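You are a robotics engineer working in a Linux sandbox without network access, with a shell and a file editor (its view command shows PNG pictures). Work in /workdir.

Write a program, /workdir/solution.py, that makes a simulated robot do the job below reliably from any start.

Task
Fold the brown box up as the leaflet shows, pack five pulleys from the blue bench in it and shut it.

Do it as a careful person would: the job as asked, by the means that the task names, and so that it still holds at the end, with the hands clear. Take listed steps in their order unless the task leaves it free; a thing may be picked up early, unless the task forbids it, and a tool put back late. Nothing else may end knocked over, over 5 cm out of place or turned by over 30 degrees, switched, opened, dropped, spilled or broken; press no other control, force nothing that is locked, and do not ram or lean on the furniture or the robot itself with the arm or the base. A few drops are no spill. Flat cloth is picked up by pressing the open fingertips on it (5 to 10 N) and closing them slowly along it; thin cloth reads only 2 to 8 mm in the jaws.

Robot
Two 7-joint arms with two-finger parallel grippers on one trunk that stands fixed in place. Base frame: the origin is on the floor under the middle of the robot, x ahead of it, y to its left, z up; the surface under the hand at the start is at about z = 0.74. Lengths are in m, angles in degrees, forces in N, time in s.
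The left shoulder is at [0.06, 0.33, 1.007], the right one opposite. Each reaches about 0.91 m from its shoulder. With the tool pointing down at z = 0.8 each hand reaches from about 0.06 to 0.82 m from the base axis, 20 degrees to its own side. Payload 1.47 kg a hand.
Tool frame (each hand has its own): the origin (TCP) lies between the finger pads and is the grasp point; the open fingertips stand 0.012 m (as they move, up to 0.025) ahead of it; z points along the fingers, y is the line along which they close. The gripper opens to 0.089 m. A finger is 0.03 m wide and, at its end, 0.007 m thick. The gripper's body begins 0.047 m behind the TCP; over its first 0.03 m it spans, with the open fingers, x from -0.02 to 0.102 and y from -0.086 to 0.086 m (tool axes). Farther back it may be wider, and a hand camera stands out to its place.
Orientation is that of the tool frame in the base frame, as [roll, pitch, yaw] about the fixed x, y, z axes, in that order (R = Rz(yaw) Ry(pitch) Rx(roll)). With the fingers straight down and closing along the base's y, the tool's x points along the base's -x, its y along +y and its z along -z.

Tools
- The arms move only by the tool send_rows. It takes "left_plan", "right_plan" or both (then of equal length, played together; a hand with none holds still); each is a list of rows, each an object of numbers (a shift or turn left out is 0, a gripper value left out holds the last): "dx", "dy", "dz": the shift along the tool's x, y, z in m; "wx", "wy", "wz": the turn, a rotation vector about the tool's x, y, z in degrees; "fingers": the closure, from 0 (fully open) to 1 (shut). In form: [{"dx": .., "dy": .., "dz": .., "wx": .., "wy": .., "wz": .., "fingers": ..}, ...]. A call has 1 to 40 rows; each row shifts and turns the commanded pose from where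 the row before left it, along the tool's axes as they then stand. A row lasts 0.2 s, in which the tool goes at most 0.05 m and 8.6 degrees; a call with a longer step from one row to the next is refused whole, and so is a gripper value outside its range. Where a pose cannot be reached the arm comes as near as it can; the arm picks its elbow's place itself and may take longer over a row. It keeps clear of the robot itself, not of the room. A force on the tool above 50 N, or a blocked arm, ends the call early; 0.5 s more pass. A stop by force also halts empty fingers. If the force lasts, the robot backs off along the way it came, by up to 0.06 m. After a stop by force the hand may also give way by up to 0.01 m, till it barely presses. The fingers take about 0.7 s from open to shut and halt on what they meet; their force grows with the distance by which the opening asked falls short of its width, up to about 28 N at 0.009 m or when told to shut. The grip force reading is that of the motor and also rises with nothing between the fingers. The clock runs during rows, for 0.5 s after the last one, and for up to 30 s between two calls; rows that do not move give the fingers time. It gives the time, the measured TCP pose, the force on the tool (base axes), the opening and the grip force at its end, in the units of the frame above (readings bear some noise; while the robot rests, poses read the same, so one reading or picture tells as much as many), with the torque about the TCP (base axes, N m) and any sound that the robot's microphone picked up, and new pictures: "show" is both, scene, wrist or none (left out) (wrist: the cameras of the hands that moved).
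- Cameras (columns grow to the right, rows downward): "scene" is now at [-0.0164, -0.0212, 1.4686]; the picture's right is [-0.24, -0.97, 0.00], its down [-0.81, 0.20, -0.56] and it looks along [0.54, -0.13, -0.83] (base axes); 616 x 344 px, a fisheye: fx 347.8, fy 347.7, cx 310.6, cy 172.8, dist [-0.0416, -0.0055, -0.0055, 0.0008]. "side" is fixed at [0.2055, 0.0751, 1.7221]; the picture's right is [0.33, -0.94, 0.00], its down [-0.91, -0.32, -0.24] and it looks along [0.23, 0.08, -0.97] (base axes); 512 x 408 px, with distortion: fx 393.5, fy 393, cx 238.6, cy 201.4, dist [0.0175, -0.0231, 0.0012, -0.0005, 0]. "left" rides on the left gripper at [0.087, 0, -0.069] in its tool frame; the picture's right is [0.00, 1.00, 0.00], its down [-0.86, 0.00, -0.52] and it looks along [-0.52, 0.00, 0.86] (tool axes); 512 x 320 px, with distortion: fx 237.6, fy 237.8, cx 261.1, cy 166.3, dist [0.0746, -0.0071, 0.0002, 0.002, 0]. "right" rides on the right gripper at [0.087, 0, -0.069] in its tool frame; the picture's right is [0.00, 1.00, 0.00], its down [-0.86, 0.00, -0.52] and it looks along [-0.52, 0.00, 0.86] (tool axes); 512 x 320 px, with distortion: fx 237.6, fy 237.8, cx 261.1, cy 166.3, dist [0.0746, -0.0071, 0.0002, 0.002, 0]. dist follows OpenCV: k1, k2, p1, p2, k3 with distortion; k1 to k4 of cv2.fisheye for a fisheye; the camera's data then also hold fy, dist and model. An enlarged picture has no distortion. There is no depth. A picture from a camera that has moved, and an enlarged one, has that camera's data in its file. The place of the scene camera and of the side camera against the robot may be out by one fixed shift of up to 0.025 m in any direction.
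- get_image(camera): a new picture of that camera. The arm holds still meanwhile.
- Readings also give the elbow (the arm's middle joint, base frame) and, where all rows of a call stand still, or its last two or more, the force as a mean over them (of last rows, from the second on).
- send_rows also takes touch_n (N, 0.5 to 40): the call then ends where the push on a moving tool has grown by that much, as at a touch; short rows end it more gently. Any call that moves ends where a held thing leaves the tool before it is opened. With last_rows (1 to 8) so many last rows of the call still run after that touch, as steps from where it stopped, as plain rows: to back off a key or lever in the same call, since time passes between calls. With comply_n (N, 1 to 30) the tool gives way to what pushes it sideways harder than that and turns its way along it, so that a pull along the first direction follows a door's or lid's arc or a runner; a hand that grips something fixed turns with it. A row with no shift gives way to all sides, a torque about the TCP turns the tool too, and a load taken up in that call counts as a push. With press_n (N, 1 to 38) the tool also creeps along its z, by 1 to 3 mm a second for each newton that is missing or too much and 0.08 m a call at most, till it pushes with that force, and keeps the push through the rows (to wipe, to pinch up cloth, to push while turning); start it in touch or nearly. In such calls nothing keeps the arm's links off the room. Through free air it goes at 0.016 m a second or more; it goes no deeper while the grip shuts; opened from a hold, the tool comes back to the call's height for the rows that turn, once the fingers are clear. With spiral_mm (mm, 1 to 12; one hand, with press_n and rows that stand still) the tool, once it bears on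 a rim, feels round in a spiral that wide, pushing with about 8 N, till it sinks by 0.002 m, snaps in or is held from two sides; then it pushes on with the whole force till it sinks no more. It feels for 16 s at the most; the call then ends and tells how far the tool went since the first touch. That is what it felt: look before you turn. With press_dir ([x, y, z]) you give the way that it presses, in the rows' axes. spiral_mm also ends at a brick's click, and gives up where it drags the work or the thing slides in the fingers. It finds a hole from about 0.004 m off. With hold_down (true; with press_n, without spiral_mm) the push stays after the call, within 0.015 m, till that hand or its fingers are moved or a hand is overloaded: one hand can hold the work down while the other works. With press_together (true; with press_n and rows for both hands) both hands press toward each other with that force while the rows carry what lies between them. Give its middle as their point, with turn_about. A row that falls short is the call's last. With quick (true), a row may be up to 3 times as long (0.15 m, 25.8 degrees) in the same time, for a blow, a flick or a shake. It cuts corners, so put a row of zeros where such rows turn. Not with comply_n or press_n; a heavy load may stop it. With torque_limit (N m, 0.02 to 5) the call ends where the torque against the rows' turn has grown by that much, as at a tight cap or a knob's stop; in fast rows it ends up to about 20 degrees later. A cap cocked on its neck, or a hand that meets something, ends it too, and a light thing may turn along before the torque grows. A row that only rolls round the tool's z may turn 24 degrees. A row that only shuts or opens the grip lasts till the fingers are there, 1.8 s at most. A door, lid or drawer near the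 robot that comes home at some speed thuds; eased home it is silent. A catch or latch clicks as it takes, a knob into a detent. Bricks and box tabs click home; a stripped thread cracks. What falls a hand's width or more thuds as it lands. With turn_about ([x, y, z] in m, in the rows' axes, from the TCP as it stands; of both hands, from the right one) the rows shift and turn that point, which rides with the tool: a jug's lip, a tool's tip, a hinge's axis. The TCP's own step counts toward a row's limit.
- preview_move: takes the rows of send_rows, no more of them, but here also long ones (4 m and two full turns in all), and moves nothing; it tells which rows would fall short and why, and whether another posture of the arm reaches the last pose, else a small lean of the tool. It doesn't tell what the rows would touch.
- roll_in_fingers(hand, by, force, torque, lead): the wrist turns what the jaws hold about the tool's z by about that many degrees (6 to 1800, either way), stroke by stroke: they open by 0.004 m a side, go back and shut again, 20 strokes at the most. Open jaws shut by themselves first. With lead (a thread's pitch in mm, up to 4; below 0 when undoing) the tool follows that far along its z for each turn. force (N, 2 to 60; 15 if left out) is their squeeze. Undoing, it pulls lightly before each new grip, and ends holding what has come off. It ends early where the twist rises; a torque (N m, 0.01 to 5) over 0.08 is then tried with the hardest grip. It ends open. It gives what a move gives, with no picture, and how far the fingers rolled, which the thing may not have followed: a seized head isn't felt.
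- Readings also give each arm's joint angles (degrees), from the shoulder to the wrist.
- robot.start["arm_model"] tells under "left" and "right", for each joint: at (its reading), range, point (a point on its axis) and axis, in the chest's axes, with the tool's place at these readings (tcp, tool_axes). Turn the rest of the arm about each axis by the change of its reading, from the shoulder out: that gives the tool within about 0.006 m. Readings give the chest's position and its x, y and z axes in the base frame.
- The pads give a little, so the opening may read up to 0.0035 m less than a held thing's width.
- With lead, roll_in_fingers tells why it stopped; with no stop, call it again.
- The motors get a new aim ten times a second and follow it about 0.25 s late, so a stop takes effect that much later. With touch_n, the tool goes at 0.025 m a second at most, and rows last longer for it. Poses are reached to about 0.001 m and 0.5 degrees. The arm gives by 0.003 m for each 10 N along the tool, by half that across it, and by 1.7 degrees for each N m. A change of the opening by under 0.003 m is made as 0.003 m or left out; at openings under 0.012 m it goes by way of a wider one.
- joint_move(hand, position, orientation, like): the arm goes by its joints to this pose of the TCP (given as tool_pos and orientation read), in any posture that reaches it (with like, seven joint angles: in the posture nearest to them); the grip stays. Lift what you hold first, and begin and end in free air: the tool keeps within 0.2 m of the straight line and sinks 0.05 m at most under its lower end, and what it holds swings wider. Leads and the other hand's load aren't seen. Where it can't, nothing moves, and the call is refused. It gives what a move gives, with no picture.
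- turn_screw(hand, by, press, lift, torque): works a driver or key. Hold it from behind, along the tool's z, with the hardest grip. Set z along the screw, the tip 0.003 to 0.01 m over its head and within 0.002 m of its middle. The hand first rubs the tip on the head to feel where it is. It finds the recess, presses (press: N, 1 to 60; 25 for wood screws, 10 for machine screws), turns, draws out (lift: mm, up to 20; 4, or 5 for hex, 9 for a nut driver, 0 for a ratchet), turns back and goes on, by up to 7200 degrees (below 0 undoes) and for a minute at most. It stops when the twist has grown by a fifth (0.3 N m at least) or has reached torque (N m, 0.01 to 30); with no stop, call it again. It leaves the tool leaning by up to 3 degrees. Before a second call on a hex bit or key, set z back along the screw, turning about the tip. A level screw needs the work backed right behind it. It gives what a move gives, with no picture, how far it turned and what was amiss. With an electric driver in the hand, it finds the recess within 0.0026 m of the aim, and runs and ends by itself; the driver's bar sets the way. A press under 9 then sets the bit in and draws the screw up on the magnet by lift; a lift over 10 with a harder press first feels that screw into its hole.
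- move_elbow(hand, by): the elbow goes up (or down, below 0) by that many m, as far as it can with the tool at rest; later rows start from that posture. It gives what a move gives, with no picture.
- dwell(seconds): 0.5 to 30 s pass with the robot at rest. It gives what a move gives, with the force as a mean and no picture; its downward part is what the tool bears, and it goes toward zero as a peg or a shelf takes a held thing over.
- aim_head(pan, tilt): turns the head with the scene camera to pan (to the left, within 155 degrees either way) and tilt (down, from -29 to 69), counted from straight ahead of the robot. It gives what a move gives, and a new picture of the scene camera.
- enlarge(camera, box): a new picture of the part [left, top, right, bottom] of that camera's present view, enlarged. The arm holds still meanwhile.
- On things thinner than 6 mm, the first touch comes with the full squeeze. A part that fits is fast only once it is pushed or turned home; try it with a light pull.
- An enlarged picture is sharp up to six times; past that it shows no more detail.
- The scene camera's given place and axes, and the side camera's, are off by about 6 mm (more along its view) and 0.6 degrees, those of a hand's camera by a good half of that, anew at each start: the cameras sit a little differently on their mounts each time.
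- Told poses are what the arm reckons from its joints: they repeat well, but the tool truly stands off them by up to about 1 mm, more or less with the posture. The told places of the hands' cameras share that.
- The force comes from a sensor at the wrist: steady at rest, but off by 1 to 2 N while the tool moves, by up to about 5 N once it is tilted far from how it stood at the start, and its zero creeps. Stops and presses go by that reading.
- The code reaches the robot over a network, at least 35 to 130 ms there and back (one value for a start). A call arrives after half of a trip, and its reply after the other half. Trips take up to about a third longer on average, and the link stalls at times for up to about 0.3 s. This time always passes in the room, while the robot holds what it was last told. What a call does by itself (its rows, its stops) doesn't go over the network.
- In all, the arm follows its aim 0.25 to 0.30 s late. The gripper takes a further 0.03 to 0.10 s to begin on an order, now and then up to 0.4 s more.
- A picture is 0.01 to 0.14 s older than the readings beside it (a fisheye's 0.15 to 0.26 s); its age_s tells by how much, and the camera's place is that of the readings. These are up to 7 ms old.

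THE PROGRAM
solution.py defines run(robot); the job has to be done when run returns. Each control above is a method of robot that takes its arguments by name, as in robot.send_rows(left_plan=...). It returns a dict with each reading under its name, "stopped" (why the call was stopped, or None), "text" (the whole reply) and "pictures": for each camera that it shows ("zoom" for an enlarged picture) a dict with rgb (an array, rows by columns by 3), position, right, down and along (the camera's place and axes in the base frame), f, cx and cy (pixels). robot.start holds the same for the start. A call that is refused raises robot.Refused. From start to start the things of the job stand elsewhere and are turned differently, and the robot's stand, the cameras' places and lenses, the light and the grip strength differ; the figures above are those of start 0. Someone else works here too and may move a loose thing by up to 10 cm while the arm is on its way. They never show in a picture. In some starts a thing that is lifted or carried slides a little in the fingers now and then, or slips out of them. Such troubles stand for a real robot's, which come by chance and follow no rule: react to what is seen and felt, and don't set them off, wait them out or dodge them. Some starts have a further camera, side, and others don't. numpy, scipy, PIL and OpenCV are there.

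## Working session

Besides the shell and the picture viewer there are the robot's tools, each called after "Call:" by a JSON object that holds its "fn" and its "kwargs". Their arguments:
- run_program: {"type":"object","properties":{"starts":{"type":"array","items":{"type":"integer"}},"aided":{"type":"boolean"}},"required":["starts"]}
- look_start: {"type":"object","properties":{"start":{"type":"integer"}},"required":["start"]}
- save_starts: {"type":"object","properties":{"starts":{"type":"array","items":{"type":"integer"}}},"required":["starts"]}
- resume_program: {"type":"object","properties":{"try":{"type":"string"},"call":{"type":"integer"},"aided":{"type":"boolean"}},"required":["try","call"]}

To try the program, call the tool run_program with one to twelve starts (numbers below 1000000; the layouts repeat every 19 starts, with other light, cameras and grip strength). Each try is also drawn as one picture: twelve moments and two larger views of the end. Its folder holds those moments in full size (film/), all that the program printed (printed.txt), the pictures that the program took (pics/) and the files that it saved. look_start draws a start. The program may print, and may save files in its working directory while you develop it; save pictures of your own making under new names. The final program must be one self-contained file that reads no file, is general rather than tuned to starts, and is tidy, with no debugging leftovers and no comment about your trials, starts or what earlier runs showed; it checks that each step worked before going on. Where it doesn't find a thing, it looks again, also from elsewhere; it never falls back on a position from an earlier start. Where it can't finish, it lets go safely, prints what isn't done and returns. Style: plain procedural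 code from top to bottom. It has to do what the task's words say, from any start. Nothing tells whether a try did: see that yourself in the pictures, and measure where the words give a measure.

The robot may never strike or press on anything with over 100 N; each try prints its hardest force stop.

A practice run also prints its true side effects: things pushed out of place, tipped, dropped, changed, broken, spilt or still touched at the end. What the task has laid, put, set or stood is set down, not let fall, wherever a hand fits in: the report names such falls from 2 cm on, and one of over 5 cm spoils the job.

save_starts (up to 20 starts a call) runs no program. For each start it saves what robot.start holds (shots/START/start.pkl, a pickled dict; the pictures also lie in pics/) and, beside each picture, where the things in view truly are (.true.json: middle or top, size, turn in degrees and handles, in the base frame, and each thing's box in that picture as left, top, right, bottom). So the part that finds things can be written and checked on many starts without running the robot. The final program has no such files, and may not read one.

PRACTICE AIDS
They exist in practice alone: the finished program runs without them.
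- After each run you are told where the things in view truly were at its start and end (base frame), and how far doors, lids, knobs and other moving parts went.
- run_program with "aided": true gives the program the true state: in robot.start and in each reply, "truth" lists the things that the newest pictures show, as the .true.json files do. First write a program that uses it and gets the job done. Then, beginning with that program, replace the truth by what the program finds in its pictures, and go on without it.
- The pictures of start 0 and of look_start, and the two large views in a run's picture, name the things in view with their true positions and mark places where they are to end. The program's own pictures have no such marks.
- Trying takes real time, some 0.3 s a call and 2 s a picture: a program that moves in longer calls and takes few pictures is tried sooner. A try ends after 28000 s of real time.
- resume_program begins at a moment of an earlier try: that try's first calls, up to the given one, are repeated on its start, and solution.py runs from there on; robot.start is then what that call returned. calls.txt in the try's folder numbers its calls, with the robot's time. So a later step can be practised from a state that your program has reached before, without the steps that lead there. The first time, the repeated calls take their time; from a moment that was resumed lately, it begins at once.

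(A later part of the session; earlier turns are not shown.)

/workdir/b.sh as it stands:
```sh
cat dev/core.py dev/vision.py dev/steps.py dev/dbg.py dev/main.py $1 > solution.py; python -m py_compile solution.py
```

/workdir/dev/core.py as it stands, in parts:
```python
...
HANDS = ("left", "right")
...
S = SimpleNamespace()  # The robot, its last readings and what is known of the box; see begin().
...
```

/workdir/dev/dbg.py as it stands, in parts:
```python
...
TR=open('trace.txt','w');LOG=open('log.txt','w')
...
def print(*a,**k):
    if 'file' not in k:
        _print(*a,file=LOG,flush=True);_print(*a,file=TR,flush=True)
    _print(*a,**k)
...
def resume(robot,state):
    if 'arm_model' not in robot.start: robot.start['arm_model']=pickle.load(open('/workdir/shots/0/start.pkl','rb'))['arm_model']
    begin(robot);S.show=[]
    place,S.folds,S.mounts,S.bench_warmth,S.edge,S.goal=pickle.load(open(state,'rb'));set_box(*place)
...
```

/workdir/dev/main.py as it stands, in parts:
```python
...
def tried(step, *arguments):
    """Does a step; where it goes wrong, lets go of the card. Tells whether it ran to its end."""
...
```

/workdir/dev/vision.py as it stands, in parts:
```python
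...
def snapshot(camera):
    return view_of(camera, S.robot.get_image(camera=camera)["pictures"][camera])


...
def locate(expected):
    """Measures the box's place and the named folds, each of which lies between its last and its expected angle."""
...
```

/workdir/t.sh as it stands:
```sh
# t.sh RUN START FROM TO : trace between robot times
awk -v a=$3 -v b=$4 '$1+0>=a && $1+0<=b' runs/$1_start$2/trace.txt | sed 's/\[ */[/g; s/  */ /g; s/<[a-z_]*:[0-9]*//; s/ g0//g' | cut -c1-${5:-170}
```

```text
truly, at the start (base frame, m): brown box middle [0.5, 0.101, 0.742], turned 27.0 degrees; pulley middle [0.379, -0.123, 0.749], turned -23.0 degrees; brown box inside top [0.499, 0.102, 0.743], turned 27.0 degrees; pulley middle [0.417, -0.206, 0.749], turned 17.0 degrees; pulley middle [0.293, -0.195, 0.749], turned -74.0 degrees; pulley middle [0.319, -0.034, 0.749], turned -79.0 degrees; pulley middle [0.505, -0.21, 0.749], turned -13.0 degrees; leaflet middle [0.77, 0.234, 0.873], turned -88.0 degrees; brown box right side middle [0.603, 0.152, 0.742], turned to 0.0 degrees (shut 90.0, open 0.0); brown box right back ear middle [0.549, 0.26, 0.741], turned to 0.0 degrees (shut 90.0, open 0.0); brown box right front ear middle [0.658, 0.043, 0.742], turned to -0.0 degrees (shut 90.0, open 0.0); brown box back wall middle [0.446, 0.209, 0.741], turned to 0.0 degrees (shut 90.0, open 0.0); brown box front wall middle [0.554, -0.007, 0.742], turned to -0.0 degrees (shut 90.0, open 0.0); brown box wall top middle [0.566, -0.032, 0.742], turned to 0.0 degrees (shut 90.0, open 0.0); brown box right lid wing middle [0.487, 0.362, 0.742], turned to 0.0 degrees (shut 90.0, open 0.0); brown box inner wall middle [0.578, -0.056, 0.742], turned to 0.0 degrees (shut 90.0, open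 0.0)
truly, at the end (base frame, m): brown box middle [0.349, 0.118, 0.741], turned -1.0 degrees; pulley middle [0.35, 0.121, 0.752], turned -79.0 degrees; brown box inside top [0.349, 0.12, 0.743], turned -1.0 degrees; pulley middle [0.398, 0.163, 0.752], turned -4.0 degrees; pulley middle [0.3, 0.165, 0.752], turned -75.0 degrees; pulley middle [0.396, 0.08, 0.752], turned 16.0 degrees; pulley middle [0.3, 0.081, 0.752], turned -15.0 degrees; brown box wall top middle [0.347, 0.025, 0.789], turned to 94.0 degrees (shut 90.0, open 0.0); brown box right front ear middle [0.409, 0.024, 0.766], turned to 89.6 degrees (shut 90.0, open 0.0); brown box right back ear middle [0.415, 0.21, 0.766], turned to 89.4 degrees (shut 90.0, open 0.0); brown box front wall middle [0.347, 0.021, 0.766], turned to 89.4 degrees (shut 90.0, open 0.0); brown box lid flap middle [0.347, 0.033, 0.768], turned to 86.5 degrees (shut 90.0, open 0.0); brown box inner wall middle [0.347, 0.028, 0.765], turned to 85.2 degrees (shut 90.0, open 0.0); brown box back wall middle [0.351, 0.216, 0.766], turned to 87.4 degrees (shut 90.0, open 0.0); brown box left front ear middle [0.285, 0.026, 0.765], turned to 89.6 degrees (shut 90.0, open 0.0); brown box left back ear middle [0.286, 0.213, 0.765], turned to 89.4 degrees (shut 90.0, open 0.0)
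truly, parts that move: brown box right side turns from 90 (shut) to 0 (open) degrees: 0 at the start, -0.1 to 146.7 on the way, 89.7 at the end; brown box right back ear turns from 90 (shut) to 0 (open) degrees: 0 at the start, -27.9 to 150.7 on the way, 89.4 at the end; brown box right front ear turns from 90 (shut) to 0 (open) degrees: -0 at the start, -27.9 to 155.2 on the way, 89.6 at the end; brown box back wall turns from 90 (shut) to 0 (open) degrees: 0 at the start, -2.7 to 90.5 on the way, 87.4 at the end; brown box front wall turns from 90 (shut) to 0 (open) degrees: -0 at the start, -0.1 to 90.6 on the way, 89.4 at the end; brown box wall top turns from 90 (shut) to 0 (open) degrees: 0 at the start, 0 to 97.2 on the way, 94 at the end; brown box right lid wing turns from 90 (shut) to 0 (open) degrees: 0 at the start, 0 to 159.3 on the way, 93.8 at the end; brown box inner wall turns from 90 (shut) to 0 (open) degrees: 0 at the start, 0 to 107.8 on the way, 85.2 at the end
fold_back_ear was broken off: stopped in row 13 (right hand): the force on the tool passed its limit at 50 N (the readings are from after the stop); the commanded pose is now the measured one
The box is folded, packed and shut.
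DONE

start 79: the program ran to its end; ended at 895 s after 479 calls; force stops 0; side effects: none; picture: runs/065_start79/film.png
truly, at the start (base frame, m): brown box middle [0.555, 0.212, 0.741], turned -15.0 degrees; pulley middle [0.607, -0.08, 0.749], turned 10.0 degrees; brown box inside top [0.556, 0.213, 0.743], turned -15.0 degrees; pulley middle [0.509, -0.114, 0.749], turned -42.0 degrees; pulley middle [0.416, -0.206, 0.749], turned -55.0 degrees; pulley middle [0.53, -0.204, 0.749], turned 10.0 degrees; pulley middle [0.381, -0.046, 0.749], turned -108.0 degrees; brown box left side middle [0.444, 0.242, 0.741], turned to 0.0 degrees (shut 90.0, open 0.0); brown box left front ear middle [0.412, 0.123, 0.741], turned to -0.0 degrees (shut 90.0, open 0.0); brown box front wall middle [0.524, 0.095, 0.741], turned to -0.0 degrees (shut 90.0, open 0.0); brown box left back ear middle [0.475, 0.358, 0.741], turned to 0.0 degrees (shut 90.0, open 0.0); brown box wall top middle [0.517, 0.069, 0.741], turned to -0.0 degrees (shut 90.0, open 0.0); brown box back wall middle [0.586, 0.328, 0.741], turned to -0.0 degrees (shut 90.0, open 0.0); brown box inner wall middle [0.51, 0.043, 0.741], turned to 0.0 degrees (shut 90.0, open 0.0); brown box right side middle [0.667, 0.182, 0.741], turned to 0.0 degrees (shut 90.0, open 0.0); brown box right front ear middle [0.635, 0.064, 0.741], turned to -0.0 degrees (shut 90.0, open 0.0)
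truly, at the end (base frame, m): brown box middle [0.45, 0.124, 0.741], turned 0.0 degrees; pulley middle [0.496, 0.171, 0.752], turned -106.0 degrees; brown box inside top [0.45, 0.126, 0.743], turned 0.0 degrees; pulley middle [0.449, 0.128, 0.752], turned 11.0 degrees; pulley middle [0.4, 0.169, 0.752], turned -22.0 degrees; pulley middle [0.498, 0.087, 0.752], turned 11.0 degrees; pulley middle [0.401, 0.086, 0.752], turned -52.0 degrees; brown box wall top middle [0.45, 0.031, 0.789], turned to 93.9 degrees (shut 90.0, open 0.0); brown box right front ear middle [0.513, 0.031, 0.766], turned to 89.6 degrees (shut 90.0, open 0.0); brown box front wall middle [0.45, 0.027, 0.766], turned to 89.4 degrees (shut 90.0, open 0.0); brown box right back ear middle [0.514, 0.218, 0.766], turned to 89.4 degrees (shut 90.0, open 0.0); brown box inner wall middle [0.45, 0.034, 0.765], turned to 85.3 degrees (shut 90.0, open 0.0); brown box lid flap middle [0.45, 0.039, 0.767], turned to 86.2 degrees (shut 90.0, open 0.0); brown box back wall middle [0.45, 0.222, 0.766], turned to 87.4 degrees (shut 90.0, open 0.0); brown box left front ear middle [0.388, 0.03, 0.765], turned to 89.6 degrees (shut 90.0, open 0.0); brown box lid middle [0.45, 0.131, 0.788], turned to 93.4 degrees (shut 90.0, open 0.0)
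truly, parts that move: brown box left side turns from 90 (shut) to 0 (open) degrees: 0 at the start, 0 to 148.7 on the way, 90.3 at the end; brown box left front ear turns from 90 (shut) to 0 (open) degrees: -0 at the start, -36.3 to 153.7 on the way, 89.6 at the end; brown box front wall turns from 90 (shut) to 0 (open) degrees: -0 at the start, -0.2 to 90.6 on the way, 89.4 at the end; brown box left back ear turns from 90 (shut) to 0 (open) degrees: 0 at the start, -36.3 to 154.2 on the way, 89.4 at the end; brown box wall top turns from 90 (shut) to 0 (open) degrees: -0 at the start, -0.1 to 97.1 on the way, 93.9 at the end; brown box back wall turns from 90 (shut) to 0 (open) degrees: -0 at the start, -0 to 90.5 on the way, 87.4 at the end; brown box inner wall turns from 90 (shut) to 0 (open) degrees: 0 at the start, -0.1 to 109.4 on the way, 85.3 at the end; brown box right side turns from 90 (shut) to 0 (open) degrees: 0 at the start, -0.1 to 146.5 on the way, 89.7 at the end
The box is folded, packed and shut.
DONE

start 80: the program ran to its end; ended at 956 s after 508 calls; force stops 0; side effects: none; picture: runs/065_start80/film.png
truly, at the start (base frame, m): brown box middle [0.424, 0.21, 0.741], turned -1.0 degrees; pulley middle [0.277, -0.018, 0.749], turned -105.0 degrees; brown box inside top [0.424, 0.211, 0.743], turned -1.0 degrees; pulley middle [0.285, -0.103, 0.749], turned -59.0 degrees; pulley middle [0.547, -0.024, 0.749], turned 3.0 degrees; pulley middle [0.4, -0.025, 0.749], turned -40.0 degrees; pulley middle [0.471, -0.128, 0.749], turned 12.0 degrees; brown box inner wall middle [0.421, 0.035, 0.741], turned to 0.0 degrees (shut 90.0, open 0.0); brown box left side middle [0.308, 0.211, 0.741], turned to 0.0 degrees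 (shut 90.0, open 0.0); brown box front wall middle [0.422, 0.089, 0.741], turned to -0.0 degrees (shut 90.0, open 0.0); brown box right side middle [0.54, 0.208, 0.741], turned to 0.0 degrees (shut 90.0, open 0.0); brown box back wall middle [0.426, 0.33, 0.741], turned to -0.0 degrees (shut 90.0, open 0.0); brown box wall top middle [0.422, 0.061, 0.741], turned to -0.0 degrees (shut 90.0, open 0.0); brown box left front ear middle [0.307, 0.089, 0.741], turned to -0.0 degrees (shut 90.0, open 0.0); brown box right front ear middle [0.538, 0.085, 0.741], turned to -0.0 degrees (shut 90.0, open 0.0); brown box left back ear middle [0.31, 0.332, 0.741], turned to 0.0 degrees (shut 90.0, open 0.0)
truly, at the end (base frame, m): brown box middle [0.346, 0.118, 0.741], turned 0.0 degrees; pulley middle [0.298, 0.164, 0.752], turned -25.0 degrees; brown box inside top [0.346, 0.12, 0.743], turned 0.0 degrees; pulley middle [0.299, 0.08, 0.752], turned -79.0 degrees; pulley middle [0.346, 0.122, 0.752], turned 4.0 degrees; pulley middle [0.394, 0.163, 0.752], turned -59.0 degrees; pulley middle [0.395, 0.08, 0.752], turned 14.0 degrees; brown box wall top middle [0.347, 0.025, 0.79], turned to 90.5 degrees (shut 90.0, open 0.0); brown box right front ear middle [0.409, 0.025, 0.766], turned to 89.6 degrees (shut 90.0, open 0.0); brown box front wall middle [0.347, 0.021, 0.766], turned to 89.4 degrees (shut 90.0, open 0.0); brown box lid flap middle [0.347, 0.033, 0.769], turned to 86.7 degrees (shut 90.0, open 0.0); brown box inner wall middle [0.347, 0.029, 0.766], turned to 88.6 degrees (shut 90.0, open 0.0); brown box back wall middle [0.346, 0.216, 0.766], turned to 87.4 degrees (shut 90.0, open 0.0); brown box left front ear middle [0.285, 0.024, 0.765], turned to 89.6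 degrees (shut 90.0, open 0.0); brown box lid middle [0.346, 0.125, 0.789], turned to 93.0 degrees (shut 90.0, open 0.0); brown box left back ear middle [0.281, 0.211, 0.765], turned to 89.4 degrees (shut 90.0, open 0.0)
truly, parts that move: brown box inner wall turns from 90 (shut) to 0 (open) degrees: 0 at the start, 0 to 108.1 on the way, 88.6 at the end; brown box left side turns from 90 (shut) to 0 (open) degrees: 0 at the start, 0 to 149.2 on the way, 90.4 at the end; brown box front wall turns from 90 (shut) to 0 (open) degrees: -0 at the start, -0.3 to 90.6 on the way, 89.4 at the end; brown box right side turns from 90 (shut) to 0 (open) degrees: 0 at the start, -0.1 to 146.2 on the way, 89.3 at the end; brown box back wall turns from 90 (shut) to 0 (open) degrees: -0 at the start, -0 to 90.5 on the way, 87.4 at the end; brown box wall top turns from 90 (shut) to 0 (open) degrees: -0 at the start, -0 to 97.3 on the way, 90.5 at the end; brown box left front ear turns from 90 (shut) to 0 (open) degrees: -0 at the start, -38.5 to 153.9 on the way, 89.6 at the end; brown box right front ear turns from 90 (shut) to 0 (open) degrees: -0 at the start, -27.9 to 156.3 on the way, 89.6 at the end
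score_back_wall was broken off: stopped in row 8 (right hand): the held thing left the tool; the commanded pose is now the measured one
shut_lid was broken off: stopped in row 4 (right hand): the held thing left the tool; the commanded pose is now the measured one
The box is folded, packed and shut.
DONE

start 81: the program ran to its end; ended at 935 s after 499 calls; force stops 0; side effects: none; picture: runs/065_start81/film.png
truly, at the start (base frame, m): brown box middle [0.516, 0.236, 0.741], turned 8.0 degrees; pulley middle [0.511, -0.056, 0.749], turned -33.0 degrees; brown box inside top [0.516, 0.238, 0.743], turned 8.0 degrees; pulley middle [0.63, -0.045, 0.749], turned -23.0 degrees; pulley middle [0.403, -0.162, 0.749], turned -40.0 degrees; pulley middle [0.595, -0.16, 0.749], turned -51.0 degrees; pulley middle [0.412, -0.067, 0.749], turned -58.0 degrees; brown box left side middle [0.402, 0.22, 0.741], turned to 0.0 degrees (shut 90.0, open 0.0); brown box left front ear middle [0.419, 0.099, 0.741], turned to -0.0 degrees (shut 90.0, open 0.0); brown box front wall middle [0.533, 0.117, 0.741], turned to -0.0 degrees (shut 90.0, open 0.0); brown box wall top middle [0.537, 0.09, 0.741], turned to -0.0 degrees (shut 90.0, open 0.0); brown box left back ear middle [0.385, 0.339, 0.741], turned to 0.0 degrees (shut 90.0, open 0.0); brown box inner wall middle [0.541, 0.063, 0.741], turned to 0.0 degrees (shut 90.0, open 0.0); brown box back wall middle [0.499, 0.356, 0.741], turned to -0.0 degrees (shut 90.0, open 0.0); brown box right side middle [0.631, 0.253, 0.741], turned to 0.0 degrees (shut 90.0, open 0.0); brown box right front ear middle [0.648, 0.132, 0.741], turned to -0.0 degrees (shut 90.0, open 0.0)
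truly, at the end (base frame, m): brown box middle [0.451, 0.119, 0.741], turned 1.0 degrees; pulley middle [0.451, 0.123, 0.752], turned -82.0 degrees; brown box inside top [0.451, 0.121, 0.743], turned 1.0 degrees; pulley middle [0.499, 0.082, 0.752], turned 31.0 degrees; pulley middle [0.404, 0.08, 0.752], turned -57.0 degrees; pulley middle [0.499, 0.164, 0.752], turned -50.0 degrees; pulley middle [0.402, 0.164, 0.752], turned -60.0 degrees; brown box wall top middle [0.452, 0.025, 0.79], turned to 90.6 degrees (shut 90.0, open 0.0); brown box right front ear middle [0.514, 0.026, 0.766], turned to 89.6 degrees (shut 90.0, open 0.0); brown box right back ear middle [0.515, 0.213, 0.766], turned to 89.4 degrees (shut 90.0, open 0.0); brown box front wall middle [0.452, 0.022, 0.766], turned to 89.4 degrees (shut 90.0, open 0.0); brown box lid flap middle [0.452, 0.034, 0.769], turned to 86.7 degrees (shut 90.0, open 0.0); brown box inner wall middle [0.452, 0.029, 0.766], turned to 88.6 degrees (shut 90.0, open 0.0); brown box back wall middle [0.45, 0.217, 0.766], turned to 87.4 degrees (shut 90.0, open 0.0); brown box left front ear middle [0.39, 0.025, 0.765], turned to 89.6 degrees (shut 90.0, open 0.0); brown box lid middle [0.451, 0.126, 0.789], turned to 93.0 degrees (shut 90.0, open 0.0)
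truly, parts that move: brown box left side turns from 90 (shut) to 0 (open) degrees: 0 at the start, 0 to 146.8 on the way, 90.3 at the end; brown box left front ear turns from 90 (shut) to 0 (open) degrees: -0 at the start, -27.9 to 154.4 on the way, 89.6 at the end; brown box front wall turns from 90 (shut) to 0 (open) degrees: -0 at the start, -0.1 to 90.6 on the way, 89.4 at the end; brown box wall top turns from 90 (shut) to 0 (open) degrees: -0 at the start, -0 to 97.2 on the way, 90.6 at the end; brown box left back ear turns from 90 (shut) to 0 (open) degrees: 0 at the start, -27.9 to 153.1 on the way, 89.4 at the end; brown box inner wall turns from 90 (shut) to 0 (open) degrees: 0 at the start, 0 to 108.4 on the way, 88.6 at the end; brown box back wall turns from 90 (shut) to 0 (open) degrees: -0 at the start, -0 to 90.5 on the way, 87.4 at the end; brown box right side turns from 90 (shut) to 0 (open) degrees: 0 at the start, -0.1 to 145.1 on the way, 89.3 at the end
The box is folded, packed and shut.
DONE

start 82: the program ran to its end; ended at 941 s after 487 calls; force stops 0; side effects: none; picture: runs/065_start82/film.png
truly, at the start (base frame, m): brown box middle [0.523, 0.243, 0.741], turned -6.0 degrees; pulley middle [0.506, -0.141, 0.749], turned 15.0 degrees; brown box inside top [0.524, 0.245, 0.743], turned -6.0 degrees; pulley middle [0.394, 0.012, 0.749], turned -108.0 degrees; pulley middle [0.591, -0.093, 0.749], turned -7.0 degrees; pulley middle [0.493, -0.021, 0.749], turned -35.0 degrees; pulley middle [0.415, -0.138, 0.749], turned -33.0 degrees; brown box left side middle [0.409, 0.256, 0.741], turned to 0.0 degrees (shut 90.0, open 0.0); brown box left front ear middle [0.395, 0.134, 0.741], turned to -0.0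 degrees (shut 90.0, open 0.0); brown box front wall middle [0.51, 0.123, 0.741], turned to -0.0 degrees (shut 90.0, open 0.0); brown box wall top middle [0.507, 0.096, 0.741], turned to -0.0 degrees (shut 90.0, open 0.0); brown box left back ear middle [0.422, 0.375, 0.741], turned to 0.0 degrees (shut 90.0, open 0.0); brown box inner wall middle [0.504, 0.069, 0.741], turned to 0.0 degrees (shut 90.0, open 0.0); brown box back wall middle [0.537, 0.363, 0.741], turned to -0.0 degrees (shut 90.0, open 0.0); brown box right side middle [0.638, 0.23, 0.741], turned to 0.0 degrees (shut 90.0, open 0.0); brown box right front ear middle [0.625, 0.108, 0.741], turned to -0.0 degrees (shut 90.0, open 0.0)
truly, at the end (base frame, m): brown box middle [0.451, 0.119, 0.741], turned 1.0 degrees; pulley middle [0.403, 0.08, 0.752], turned -87.0 degrees; brown box inside top [0.451, 0.121, 0.743], turned 1.0 degrees; pulley middle [0.498, 0.08, 0.752], turned -74.0 degrees; pulley middle [0.451, 0.122, 0.752], turned -45.0 degrees; pulley middle [0.496, 0.166, 0.752], turned -32.0 degrees; pulley middle [0.402, 0.164, 0.752], turned 15.0 degrees; brown box wall top middle [0.452, 0.025, 0.789], turned to 91.5 degrees (shut 90.0, open 0.0); brown box right front ear middle [0.514, 0.026, 0.766], turned to 89.6 degrees (shut 90.0, open 0.0); brown box right back ear middle [0.514, 0.213, 0.766], turned to 89.4 degrees (shut 90.0, open 0.0); brown box front wall middle [0.452, 0.022, 0.766], turned to 89.4 degrees (shut 90.0, open 0.0); brown box inner wall middle [0.452, 0.029, 0.766], turned to 87.7 degrees (shut 90.0, open 0.0); brown box lid flap middle [0.452, 0.034, 0.768], turned to 86.4 degrees (shut 90.0, open 0.0); brown box back wall middle [0.449, 0.217, 0.766], turned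 to 87.4 degrees (shut 90.0, open 0.0); brown box left front ear middle [0.39, 0.025, 0.765], turned to 89.6 degrees (shut 90.0, open 0.0); brown box lid middle [0.451, 0.126, 0.788], turned to 93.3 degrees (shut 90.0, open 0.0)
truly, parts that move: brown box left side turns from 90 (shut) to 0 (open) degrees: 0 at the start, 0 to 148.7 on the way, 90.1 at the end; brown box left front ear turns from 90 (shut) to 0 (open) degrees: -0 at the start, -36.2 to 154.3 on the way, 89.6 at the end; brown box front wall turns from 90 (shut) to 0 (open) degrees: -0 at the start, -0.1 to 90.7 on the way, 89.4 at the end; brown box wall top turns from 90 (shut) to 0 (open) degrees: -0 at the start, -0 to 97.2 on the way, 91.5 at the end; brown box left back ear turns from 90 (shut) to 0 (open) degrees: 0 at the start, -36.1 to 155.6 on the way, 89.4 at the end; brown box inner wall turns from 90 (shut) to 0 (open) degrees: 0 at the start, 0 to 109.8 on the way, 87.7 at the end; brown box back wall turns from 90 (shut) to 0 (open) degrees: -0 at the start, -0 to 90.5 on the way, 87.4 at the end; brown box right side turns from 90 (shut) to 0 (open) degrees: 0 at the start, -0.1 to 146.6 on the way, 89.4 at the end
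The box is folded, packed and shut.
DONE

start 83: the program ran to its end; ended at 890 s after 465 calls; force stops 0; side effects: none; picture: runs/065_start83/film.png
truly, at the start (base frame, m): brown box middle [0.536, 0.129, 0.741], turned -3.0 degrees; pulley middle [0.466, -0.128, 0.749], turned -33.0 degrees; brown box inside top [0.536, 0.13, 0.743], turned -3.0 degrees; pulley middle [0.502, -0.221, 0.749], turned -20.0 degrees; pulley middle [0.376, -0.091, 0.749], turned -56.0 degrees; pulley middle [0.423, -0.255, 0.749], turned -89.0 degrees; pulley middle [0.599, -0.136, 0.749], turned 13.0 degrees; brown box left side middle [0.421, 0.134, 0.741], turned to 0.0 degrees (shut 90.0, open 0.0); brown box left front ear middle [0.415, 0.012, 0.741], turned to -0.0 degrees (shut 90.0, open 0.0); brown box front wall middle [0.53, 0.008, 0.741], turned to -0.0 degrees (shut 90.0, open 0.0); brown box wall top middle [0.529, -0.019, 0.741], turned to -0.0 degrees (shut 90.0, open 0.0); brown box inner wall middle [0.527, -0.046, 0.741], turned to 0.0 degrees (shut 90.0, open 0.0); brown box left back ear middle [0.427, 0.255, 0.741], turned to 0.0 degrees (shut 90.0, open 0.0); brown box back wall middle [0.543, 0.249, 0.741], turned to -0.0 degrees (shut 90.0, open 0.0); brown box right side middle [0.652, 0.123, 0.741], turned to 0.0 degrees (shut 90.0, open 0.0); brown box right front ear middle [0.645, 0.0, 0.741], turned to -0.0 degrees (shut 90.0, open 0.0)
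truly, at the end (base frame, m): brown box middle [0.453, 0.123, 0.741], turned 1.0 degrees; pulley middle [0.452, 0.127, 0.752], turned -55.0 degrees; brown box inside top [0.453, 0.125, 0.743], turned 1.0 degrees; pulley middle [0.5, 0.17, 0.752], turned -32.0 degrees; pulley middle [0.404, 0.169, 0.752], turned 14.0 degrees; pulley middle [0.501, 0.086, 0.752], turned -20.0 degrees; pulley middle [0.406, 0.085, 0.752], turned -89.0 degrees; brown box wall top middle [0.454, 0.029, 0.79], turned to 90.5 degrees (shut 90.0, open 0.0); brown box right front ear middle [0.516, 0.03, 0.766], turned to 89.6 degrees (shut 90.0, open 0.0); brown box right back ear middle [0.516, 0.217, 0.766], turned to 89.4 degrees (shut 90.0, open 0.0); brown box front wall middle [0.454, 0.026, 0.766], turned to 89.4 degrees (shut 90.0, open 0.0); brown box lid flap middle [0.454, 0.038, 0.769], turned to 86.7 degrees (shut 90.0, open 0.0); brown box inner wall middle [0.454, 0.033, 0.766], turned to 88.7 degrees (shut 90.0, open 0.0); brown box back wall middle [0.451, 0.221, 0.766], turned to 87.4 degrees (shut 90.0, open 0.0); brown box left front ear middle [0.392, 0.029, 0.765], turned to 89.6 degrees (shut 90.0, open 0.0); brown box lid middle [0.453, 0.13, 0.789], turned to 92.9 degrees (shut 90.0, open 0.0)
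truly, parts that move: brown box left side turns from 90 (shut) to 0 (open) degrees: 0 at the start, 0 to 150.6 on the way, 90.3 at the end; brown box left front ear turns from 90 (shut) to 0 (open) degrees: -0 at the start, -43.6 to 152.3 on the way, 89.6 at the end; brown box front wall turns from 90 (shut) to 0 (open) degrees: -0 at the start, -0.1 to 90.6 on the way, 89.4 at the end; brown box wall top turns from 90 (shut) to 0 (open) degrees: -0 at the start, -0 to 97.3 on the way, 90.5 at the end; brown box inner wall turns from 90 (shut) to 0 (open) degrees: 0 at the start, 0 to 108.6 on the way, 88.7 at the end; brown box left back ear turns from 90 (shut) to 0 (open) degrees: 0 at the start, -43.5 to 154.8 on the way, 89.4 at the end; brown box back wall turns from 90 (shut) to 0 (open) degrees: -0 at the start, -0 to 90.5 on the way, 87.4 at the end; brown box right side turns from 90 (shut) to 0 (open) degrees: 0 at the start, -0.1 to 146.1 on the way, 89.3 at the end
The box is folded, packed and shut.
DONE
```

```bash
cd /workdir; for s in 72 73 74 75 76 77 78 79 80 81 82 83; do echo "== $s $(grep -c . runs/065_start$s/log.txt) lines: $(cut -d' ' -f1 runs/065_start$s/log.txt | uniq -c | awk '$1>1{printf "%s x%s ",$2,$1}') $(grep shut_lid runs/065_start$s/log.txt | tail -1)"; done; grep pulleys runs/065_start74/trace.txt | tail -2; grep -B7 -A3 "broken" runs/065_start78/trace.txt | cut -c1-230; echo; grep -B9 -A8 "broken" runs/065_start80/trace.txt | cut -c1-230
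```

```text
== 72 25 lines: make_ready x2  shut_lid cpu3 bare0.000 t912 box [448. 119.] 0.3 bw=87 lid=91 fl=86
== 73 25 lines: make_ready x2  shut_lid cpu3 bare0.000 t936 box [357. 122.] 0.7 bw=87 lid=91 fl=86
== 74 26 lines: make_ready x2  shut_lid cpu3 bare0.000 t937 box [498. 119.] 0.7 bw=88 lid=91 fl=86
== 75 26 lines: make_ready x2  shut_lid cpu3 bare0.000 t954 box [504. 126.] 0.7 bw=87 lid=91 fl=86
== 76 26 lines: make_ready x2  shut_lid cpu3 bare0.000 t916 box [402. 116.] 0.7 bw=87 lid=91 fl=86
== 77 26 lines: make_ready x2  shut_lid cpu3 bare0.000 t933 box [406. 122.] 1.0 bw=87 lid=91 fl=86
== 78 29 lines: make_ready x2  shut_lid cpu3 bare0.000 t957 box [349. 118.] -0.9 bw=86 lid=92 fl=86
== 79 26 lines: make_ready x2  shut_lid cpu3 bare0.000 t894 box [449. 124.] 0.3 bw=88 lid=90 fl=86
== 80 29 lines: make_ready x2 score_back_wall x3 shut_lid x3  shut_lid cpu1 bare0.000 t955 box [346. 116.] 0.5 bw=87 lid=91 fl=86
== 81 26 lines: make_ready x2  shut_lid cpu3 bare0.000 t935 box [451. 117.] 0.6 bw=87 lid=91 fl=86
== 82 26 lines: make_ready x2  shut_lid cpu3 bare0.000 t940 box [450. 118.] 0.7 bw=87 lid=91 fl=86
== 83 25 lines:  shut_lid cpu3 bare0.000 t890 box [452. 122.] 0.7 bw=89 lid=91 fl=86
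pulleys 5 [[0.451, 0.086], [0.545, 0.171], [0.547, 0.087], [0.449, 0.17], [0.498, 0.127]] []
pulleys 5 [[0.451, 0.086], [0.545, 0.171], [0.547, 0.087], [0.449, 0.17], [0.498, 0.127]] []
252.4 pin:594<fold_back_ear:882 l [ 94.4 215.2 255.5] F[ 0.2  0.2 -0.1] g0 r [ -0.4 -58.3   9.8] F[ 0.2 -0.3  0.2] g0 
254.2 press:232<pin:595 l [ 93.9 214.9 255.9] F[ 0.3  0.4 -0.1] g0 r [  0.6 -56.6   7.5] F[ -7.9 -11.3  36.2] g0 
255.0 pin:597<fold_back_ear:882 l [ 94.1 215.2 255.7] F[ 0.1  0.2 -0.1] g0 r [  0.6 -56.6   7.8] F[-0.   2.  28.3] g0 
256.0 press:232<pin:599 l [ 94.  215.1 255.8] F[ 0.2  0.1 -0.1] g0 r [  0.6 -56.7   7.7] F[-1.4 -1.5 34.8] g0 
259.1 fold_ear:864<fold_back_ear:883 l [-137.6  128.7   83.4] F[-0.3  0.7 -0.4] g0 r [  0.6 -56.6   7.7] F[-1.8 -1.8 34.8] g0 
263.4 fold_ear:864<fold_back_ear:883 l [-138.3  128.7   14.2] F[0.  0.2 0.3] g0 r [  0.6 -56.6   7.7] F[-2.3 -1.2 37.1] g0 
266.5 fold_ear:865<fold_back_ear:883 l [-53.7  91.6  12.7] F[ 0.   0.1 -0.5] g0 r [ 10.3 -69.7   8.2] F[ 0.5  0.2 -0.5] g0 stopped in row 13 (right hand): the force on the tool passed its limit at 50 N (the readings are from after
fold_back_ear was broken off: stopped in row 13 (right hand): the force on the tool passed its limit at 50 N (the readings are from after the stop); the commanded pose is now the measured one
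268.1 back_off:637<tried:1163 l [-44.6 104.2  60.4] F[ 0.5  0.2 -0.3] g0 r [ 10.2 -70.4   8.3] F[ 0.2 -0.3  0. ] g0 
269.5 unpin:241<back_off:633 l [-44.6 104.2  60.2] F[ 0.3  0.2 -0.2] g0 r [ 15.2 -64.1  20.5] F[ 0.3 -0.5  0.4] g0 
270.9 back_off:637<tried:1163 l [-44.6 104.2  60.2] F[ 0.4  0.3 -0.2] g0 r [ 13.4 -80.7  67.8] F[ 0.1 -0.3 -0.4] g0 

bare 0.0
498.6 pin:594<score_back_wall:963 l [ 30.6 130.   10.4] F[-0.4  0.5  0.2] g0 r [  80.6 -207.8  256.8] F[-0.3 -0.5 -0.1] g0 
500.4 press:232<pin:595 l [ 30.5 129.8   5.3] F[-9.9  0.7 35.9] g0 r [  80.1 -208.1  257. ] F[-0.3 -0.2 -0.1] g0 
501.2 pin:597<score_back_wall:963 l [ 30.5 129.8   5.3] F[-0.8 -1.3 31.4] g0 r [  80.3 -208.1  256.9] F[-0.4 -0.4 -0.1] g0 
502.2 press:232<pin:599 l [ 30.5 129.7   5.3] F[-1.5 -1.4 34.6] g0 r [  80.3 -208.1  257. ] F[-0.1 -0.6 -0.2] g0 
506.0 pinch:609<tilt_box:905 l [ 30.5 129.7   5.3] F[-1.2 -1.6 34.6] g0 r [-91.2 -75.7  73. ] F[ 0.1 -0.5 -0.1] g44 
509.1 pinch:611<tilt_box:905 l [ 30.5 129.7   5.3] F[-1.3 -1.7 34.3] g0 r [-91.8 -30.5  27.8] F[-0.2 -0.4 -0.3] g44 
510.7 pinch:612<tilt_box:905 l [ 30.5 129.9   5.3] F[-1.3 -1.5 34.3] g0 r [-92.1 -30.4  28.1] F[-1.6 -0.2 -0.1] g3 
513.1 swing:223<tilt_to:903 l [ 30.5 129.8   5.3] F[-1.9 -2.2 34.8] g0 r [-91.6  22.  107.6] F[-0.3 -0.5 -0.4] g0 stopped in row 8 (right hand): the held thing left the tool; the commanded pose is now the measured one
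score_back_wall was broken off: stopped in row 8 (right hand): the held thing left the tool; the commanded pose is now the measured one
514.5 unpin:241<back_off:633 l [ 30.4 129.2   6.2] F[-0.3  0.1  1.1] g0 r [-91.1  22.2 107.5] F[-0.3 -0.5 -0.5] g0 
516.0 back_off:637<tried:1163 l [ 30.6 162.4  44.7] F[-0.1  0.  -0.2] g0 r [-91.1  22.2 107.5] F[-0.3 -0.3 -0.4] g0 
517.4 back_off:637<tried:1163 l [ 30.5 162.2  44.5] F[-0.1  0.3  0.3] g0 r [-90.8  21.  157.3] F[-0.4 -0.5 -0.2] g0 
521.8 watch:557<locate:570 l [ 86.7 219.2 256. ] F[-0.4  0.  -0.3] g0 r [  84.5 -200.3  257. ] F[-0.3 -0.2 -0.4] g0 
score_back_wall cpu3 bare0.000 t522 box [344. 117.] 0.3 bw=1
pulleys 5 [[0.4, -0.185], [0.473, -0.128], [0.574, -0.089], [0.37, -0.105], [0.285, -0.103]] []
527.4 pin:591<score_back_wall:963 l [ 30.2 131.2  79.6] F[-0.4  0.5  0.5] g0 r [  84.8 -199.8  256.7] F[-0.9 -0.4 -0.2] g0 
bare 0.0
--
885.2 shut_lid:1056<tried:1158 l [ -0.7   0.6 103.9] F[-0.7  0.5  1. ] g0 r [  -0.9 -102.    25.8] F[-0.3 -0.5 -0.3] g0 
886.8 shut_lid:1057<tried:1158 l [ -0.8   0.7 104. ] F[-0.7  0.9  0.9] g0 r [   0.  -171.   140.7] F[-0.7 -0.6 -0.1] g0 
888.8 shut_lid:1058<tried:1158 l [ -0.7   0.8 104. ] F[-0.5  0.4  1.7] g0 r [ -1.  -65.  173.7] F[-0.2 -0.6 -0.4] g38 
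891.0 shut_lid:1058<tried:1158 l [ -0.8   0.6 103.9] F[-0.1  0.2  0.8] g0 r [  0.2 -64.9 134.2] F[-0.4 -0.6  0.2] g38 
893.0 shut_lid:1059<tried:1158 l [ -0.6 127.6  34.6] F[-0.2 -0.1  0.4] g0 r [ -0.  -65.  133.8] F[-0.6 -0.7  0.4] g38 
894.6 shut_lid:1063<tried:1158 l [ -0.9 101.3  34.6] F[-0.1  1.8  0.3] g0 r [  0.1 -65.2 133.7] F[-0.  -1.   0.5] g38 
899.4 shut_lid:1065<tried:1158 l [ -0.7 101.7  35.1] F[-0.9  2.4  1.1] g0 r [  0.  -66.   64.2] F[-0.6 -2.8  0.8] g39 
904.9 hold:227<shut_lid:1066 l [ -0.7 101.7  35.1] F[-0.6  2.4  0.9] g0 r [ -0.  -66.1  64.2] F[-0.6 -2.3  0.9] g40 
906.0 shut_lid:1067<tried:1158 l [ -0.6 100.9  35. ] F[-0.5  0.4  0.8] g0 r [  0.3 -78.4  63.8] F[-0.1 -0.4  0.2] g38 stopped in row 4 (right hand): the held thing left the tool; the commanded pose is now the measured one
shut_lid was broken off: stopped in row 4 (right hand): the held thing left the tool; the commanded pose is now the measured one
907.4 back_off:637<tried:1163 l [ -0.2 136.7  70.2] F[-0.1 -0.1  0.4] g0 r [  0.  -78.2  63.8] F[-0.5 -0.6  0.4] g38 
908.9 back_off:637<tried:1163 l [ -0.2 136.4  70. ] F[ 0.2 -0.1  0.6] g0 r [ -0.1 -98.8 109.7] F[-0.2 -0.4  0.1] g38 
911.1 watch:557<locate:570 l [ 88.9 218.5 256.7] F[-0.1 -0.5 -0.2] g0 r [  84.2 -203.   256.3] F[-0.4 -1.4 -0.6] g0 
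shut_lid cpu3 bare0.000 t911 box [347. 120.] 0.6 bw=87 lid=86 fl=88
916.1 shut_lid:1061<tried:1158 l [  0.2 127.8 105.1] F[-0.6 -0.1  0.3] g0 r [  83.7 -199.8  256.2] F[-0.6 -0.8 -0.3] g0 
919.5 shut_lid:1061<tried:1158 l [  0.6 127.5  34.7] F[-0.5 -0.3  0.5] g0 r [  83.8 -199.8  256.2] F[-0.2 -0.4 -0.2] g0 
921.7 shut_lid:1062<tried:1158 l [  0.6 127.5  34.6] F[-0.4  0.1  0.5] g0 r [  0.4 -79.7 143.3] F[-0.3 -0.7 -0.1] g38 
925.1 shut_lid:1062<tried:1158 l [  0.5 127.5  34.7] F[-0.2  0.   0.5] g0 r [ -0.2 -81.9  73.2] F[-0.4 -0.8 -0.2] g38 
```

```bash
cd /workdir && cat runs/065_start78/log.txt | cut -c1-160 | head -16; sh t.sh 065 78 205 312 | cut -c1-170; grep -h "pin:599\|press:232<pin:599" runs/065_start80/trace.txt | cut -c1-170 | head -6
```

```text
found t17 box [502. 102.] 26.7
make_ready cpu0 bare0.000 t38 box [501. 102.] 26.7
make_ready cpu1 bare0.000 t65 box [367. 174.] 5.7
calibrate_cameras cpu0 bare0.000 t74 box [367. 174.] 5.7
calibrated 0.227 t74 box [366. 173.] 5.4
make_ready cpu0 bare0.000 t99 box [343. 180.] 1.2
score_far_side cpu1 bare0.000 t133 box [344. 180.] 2.1 fs=15
fold_side(-1,) cpu3 bare0.000 t170 box [346. 180.] 2.1 ns=87 nfe=-23 nbe=-24 fs=15
fold_side(1,) cpu2 bare0.000 t211 box [347. 180.] 2.3 ns=89 fs=88 ffe=-14 fbe=-12
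fold_back_ear(1,) cpu1 bare0.000 t244 box [349. 182.] 2.3 ns=89 fs=81 fbe=90
fold_back_ear was broken off: stopped in row 13 (right hand): the force on the tool passed its limit at 50 N (the readings are from after the stop); the command
fold_back_ear(-1,) cpu5 bare0.000 t275 box [384. 156.] -10.5 ns=90 nbe=2 fs=81
make_ready cpu0 bare0.000 t304 box [346. 179.] -2.0
fold_back_ear(-1,) cpu1 bare0.000 t336 box [347. 180.] -1.9 ns=88 nbe=86 fs=81
fold_front_ear(1,) cpu1 bare0.000 t376 box [346. 180.] -2.4 ns=89 fs=82 ffe=87
fold_front_ear(-1,) cpu1 bare0.000 t415 box [348. 180.] -1.6 ns=91 nfe=85 fs=82
205.5 lift_hand:215 l [56.2 44.4 86.5] F[0.2 0.4 -0.2] g89 r [0.8 -56.5 7.6] F[-2.7 -2.5 36.3] 
206.9 unpin:241 l [56.3 44.2 86.2] F[0. 0.1 -0.1] g89 r [0.8 -57.4 7.4] F[-3.3 -5.4 18.3] 
210.9 watch:557 l [95.4 217. 256.2] F[0.3 -0.2 -0.2] r [77.6 -210.3 245.3] F[-0.3 -1.3 -0.1] 
215.9 pin:591 l [95. 216.3 256.2] F[-0.1 0. 0. ] r [-1.2 -56.3 80. ] F[0.4 0.3 -0.3] 
219.3 pin:594 l [95. 216.2 256.2] F[0.1 -0. 0. ] r [0.3 -59.1 11. ] F[0.7 -0.3 -0.1] 
221.1 press:232 l [94.5 215.9 256.6] F[-0.1 -0.1 0. ] r [2.5 -56.8 7.4] F[-7.9 -11.9 36.6] 
221.9 pin:597 l [94.7 216.2 256.4] F[-0. -0.2 0.2] r [2.1 -56.8 7.8] F[0.2 1.3 29.7] 
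222.9 press:232 l [94.6 216.1 256.5] F[0. 0. 0.2] r [2.2 -56.8 7.8] F[-1.2 -0.4 34.6] 
226.1 fold_ear:864 l [138.6 127.9 81.4] F[0.3 -0. 0. ] r [2.2 -56.8 7.8] F[-1.3 -0.3 35.3] 
229.5 fold_ear:864 l [137.7 129.6 9.8] F[0.5 0.2 0.1] r [2.2 -56.8 7.8] F[-1. 0. 34.5] 
233.5 fold_ear:865 l [63.4 68.6 9.5] F[-0.2 0.5 0.2] r [2.2 -56.8 7.8] F[-1. -0.6 34.9] 
237.1 hold:227 l [63.5 68.5 9.5] F[0.2 0.8 0.3] r [2.3 -56.8 7.8] F[-1.1 -0.3 34.8] 
239.2 fold_ear:868 l [61.9 124. 79. ] F[0.5 -0. 0. ] r [2.3 -56.8 7.8] F[-0.9 -0.2 34.8] 
240.6 unpin:241 l [61.8 124.1 79. ] F[0.4 -0. 0. ] r [2.3 -56.7 7.8] F[-2.4 -4.3 18. ] 
244.2 watch:557 l [95.4 216.7 255.9] F[-0.1 -0.1 -0.1] r [78.8 -209.1 244.6] F[-0.5 -0.8 0. ] 
248.9 pin:591 l [94.2 215.2 255.6] F[0.1 0.5 0.1] r [-0.5 -57.1 80.9] F[0.9 -0.3 -0.5] 
252.4 pin:594 l [94.4 215.2 255.5] F[0.2 0.2 -0.1] r [-0.4 -58.3 9.8] F[0.2 -0.3 0.2] 
254.2 press:232 l [93.9 214.9 255.9] F[0.3 0.4 -0.1] r [0.6 -56.6 7.5] F[-7.9 -11.3 36.2] 
255.0 pin:597 l [94.1 215.2 255.7] F[0.1 0.2 -0.1] r [0.6 -56.6 7.8] F[-0. 2. 28.3] 
256.0 press:232 l [94. 215.1 255.8] F[0.2 0.1 -0.1] r [0.6 -56.7 7.7] F[-1.4 -1.5 34.8] 
259.1 fold_ear:864 l [-137.6 128.7 83.4] F[-0.3 0.7 -0.4] r [0.6 -56.6 7.7] F[-1.8 -1.8 34.8] 
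263.4 fold_ear:864 l [-138.3 128.7 14.2] F[0. 0.2 0.3] r [0.6 -56.6 7.7] F[-2.3 -1.2 37.1] 
266.5 fold_ear:865 l [-53.7 91.6 12.7] F[0. 0.1 -0.5] r [10.3 -69.7 8.2] F[0.5 0.2 -0.5] stopped in row 13 (right hand): the force on the tool passed its limit at 50 N (t
268.1 back_off:637 l [-44.6 104.2 60.4] F[0.5 0.2 -0.3] r [10.2 -70.4 8.3] F[0.2 -0.3 0. ] 
269.5 unpin:241 l [-44.6 104.2 60.2] F[0.3 0.2 -0.2] r [15.2 -64.1 20.5] F[0.3 -0.5 0.4] 
270.9 back_off:637 l [-44.6 104.2 60.2] F[0.4 0.3 -0.2] r [13.4 -80.7 67.8] F[0.1 -0.3 -0.4] 
275.3 watch:557 l [94.4 217. 256.1] F[0.2 0.3 0. ] r [77.7 -202.2 256.8] F[-0.7 -0.5 0. ] 
284.1 follow:775 l [-1.2 200.8 122.7] F[0.2 0.2 0. ] r [9.9 -116.2 127.7] F[-1. -0.6 0.5] 
285.2 follow:775 l [-0.4 200.3 73.1] F[0. 0.5 0. ] r [11.5 -117.1 77.6] F[0.1 -0.8 -0.2] 
288.6 follow:775 l [-0.2 200.3 6.7] F[0.4 0.3 0.2] r [9.7 -116.4 11.1] F[0.1 -0.6 0.1] 
289.7 follow:775 l [-0.2 200.2 2.7] F[-3.3 0.9 10. ] r [10.3 -116.9 7.1] F[-1. -2.4 6.2] 
290.5 follow:775 l [-0.2 200.2 2.7] F[-2.9 0.6 9.2] r [10.3 -116.9 7.1] F[-0.9 -2.3 6. ] 
291.5 follow:775 l [-4.6 201.7 3. ] F[4.3 0.2 9.5] r [9.6 -115.2 7.3] F[1.2 -3.4 8.2] 
292.9 follow:775 l [-28.4 206.2 2.8] F[5.4 1.2 12.3] r [2.2 -109.5 7.1] F[0.5 -2.6 5.6] 
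294.3 follow:775 l [-50.6 208.6 2.8] F[6.2 0.3 12.6] r [-4. -106.2 7. ] F[0.5 -2.6 6.6] 
296.1 follow:775 l [-83.5 212.6 2.8] F[5.8 -0.1 13. ] r [-12.6 -99.2 7.1] F[1.8 -2.3 6.6] 
296.9 follow:775 l [-83.8 212.6 2.8] F[4.1 1. 11.8] r [-12.7 -99.1 7.1] F[1.8 -2.4 7. ] 
297.7 follow:775 l [-83.7 212.6 2.8] F[3.4 3. 12.1] r [-12.7 -99.1 7.2] F[3.3 -2.1 6.2] 
299.3 follow:775 l [-83.4 211.3 4.2] F[0.3 0.2 -0.1] r [-12.7 -98.8 9.2] F[-0. -0.3 -0.4] 
300.6 follow:775 l [-83.8 211.9 102.9] F[0.6 0. -0.1] r [-12.8 -98.9 107.4] F[0.1 0.1 0.1] 
304.1 watch:557 l [85.5 220.5 256.7] F[0.2 -0.1 0.3] r [86.5 -200.5 256.3] F[-0.8 -0.7 0. ] 
307.9 pin:591 l [72.2 224. 256.6] F[0. 0. -0.3] r [-1.8 -57.5 79.6] F[0.3 -0.3 -0.2] 
311.3 pin:594 l [72.4 223.9 256.6] F[0. 0. -0.2] r [0.2 -57.5 11.3] F[0.5 -0.6 -0.2] 
109.0 press:232<pin:599 l [122.2  58.1   6.2] F[-3.  -1.6 34.9] g0 r [  88.4 -197.9  256.5] F[-0.1  0.4 -0.2] g0 
142.0 press:232<pin:599 l [ 0.9 57.4  7.5] F[-5.4  0.2 38.9] g0 r [  85.1 -201.8  256.3] F[-0.3 -0.3  0. ] g0 
182.7 press:232<pin:599 l [ 80.8 223.7 252.1] F[-0.4  0.1 -0.4] g0 r [  0.5 -56.4   7.7] F[-0.6 -2.6 36.5] g0 
221.4 press:232<pin:599 l [ 86.3 220.5 255.5] F[-0.3  0.2 -0.6] g0 r [  1.3 -56.3   7.5] F[-1.1 -0.4 35.6] g0 
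253.7 press:232<pin:599 l [ 85.3 219.  255.6] F[-0.4  0.4 -0.7] g0 r [  0.8 -56.9   7.4] F[-0.4 -0.8 34.9] g0 
287.7 press:232<pin:599 l [  1.2 122.    7.1] F[-5.5 -2.4 34.6] g0 r [  83.7 -203.7  247. ] F[-0.2 -0.3 -0.1] g0 
```

```bash
cd /workdir && awk '$2>240 && $2<270' runs/065_start78/calls.txt; cat > dev/m2.py <<'EOF'

_move=move
def move(hand,wps,**o):
    if o.get('step')==0.018:
        for i,w in enumerate(wps):
            try: _move(hand,[w],**o)
            finally: print('elbows',i,*[(S.now[h+'_elbow'],S.now[h+'_joint angles']) for h in HANDS],file=TR,flush=True)
            if i in (0,3,5,6,7,8): snapshot('scene')
        return False
    return _move(hand,wps,**o)
def run(robot):
    resume(robot,'/workdir/runs/065_start78/state_244.pkl')
    print('elbows',*[(S.now[h+'_elbow'],S.now[h+'_joint angles']) for h in HANDS],file=TR)
    locate({})
    tried(fold_back_ear,-1)
EOF
sh b.sh dev/m2.py
```

```text
132 240.6 s send_rows
133 244.2 s send_rows
134 244.3 s get_image
135 244.3 s get_image
136 244.4 s get_image
137 248.9 s send_rows
138 248.9 s get_image
139 252.4 s send_rows
140 254.2 s send_rows
141 255.0 s send_rows
142 256.0 s send_rows
143 259.1 s send_rows
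144 263.4 s send_rows
145 266.5 s send_rows
146 268.1 s send_rows
147 269.5 s send_rows
```

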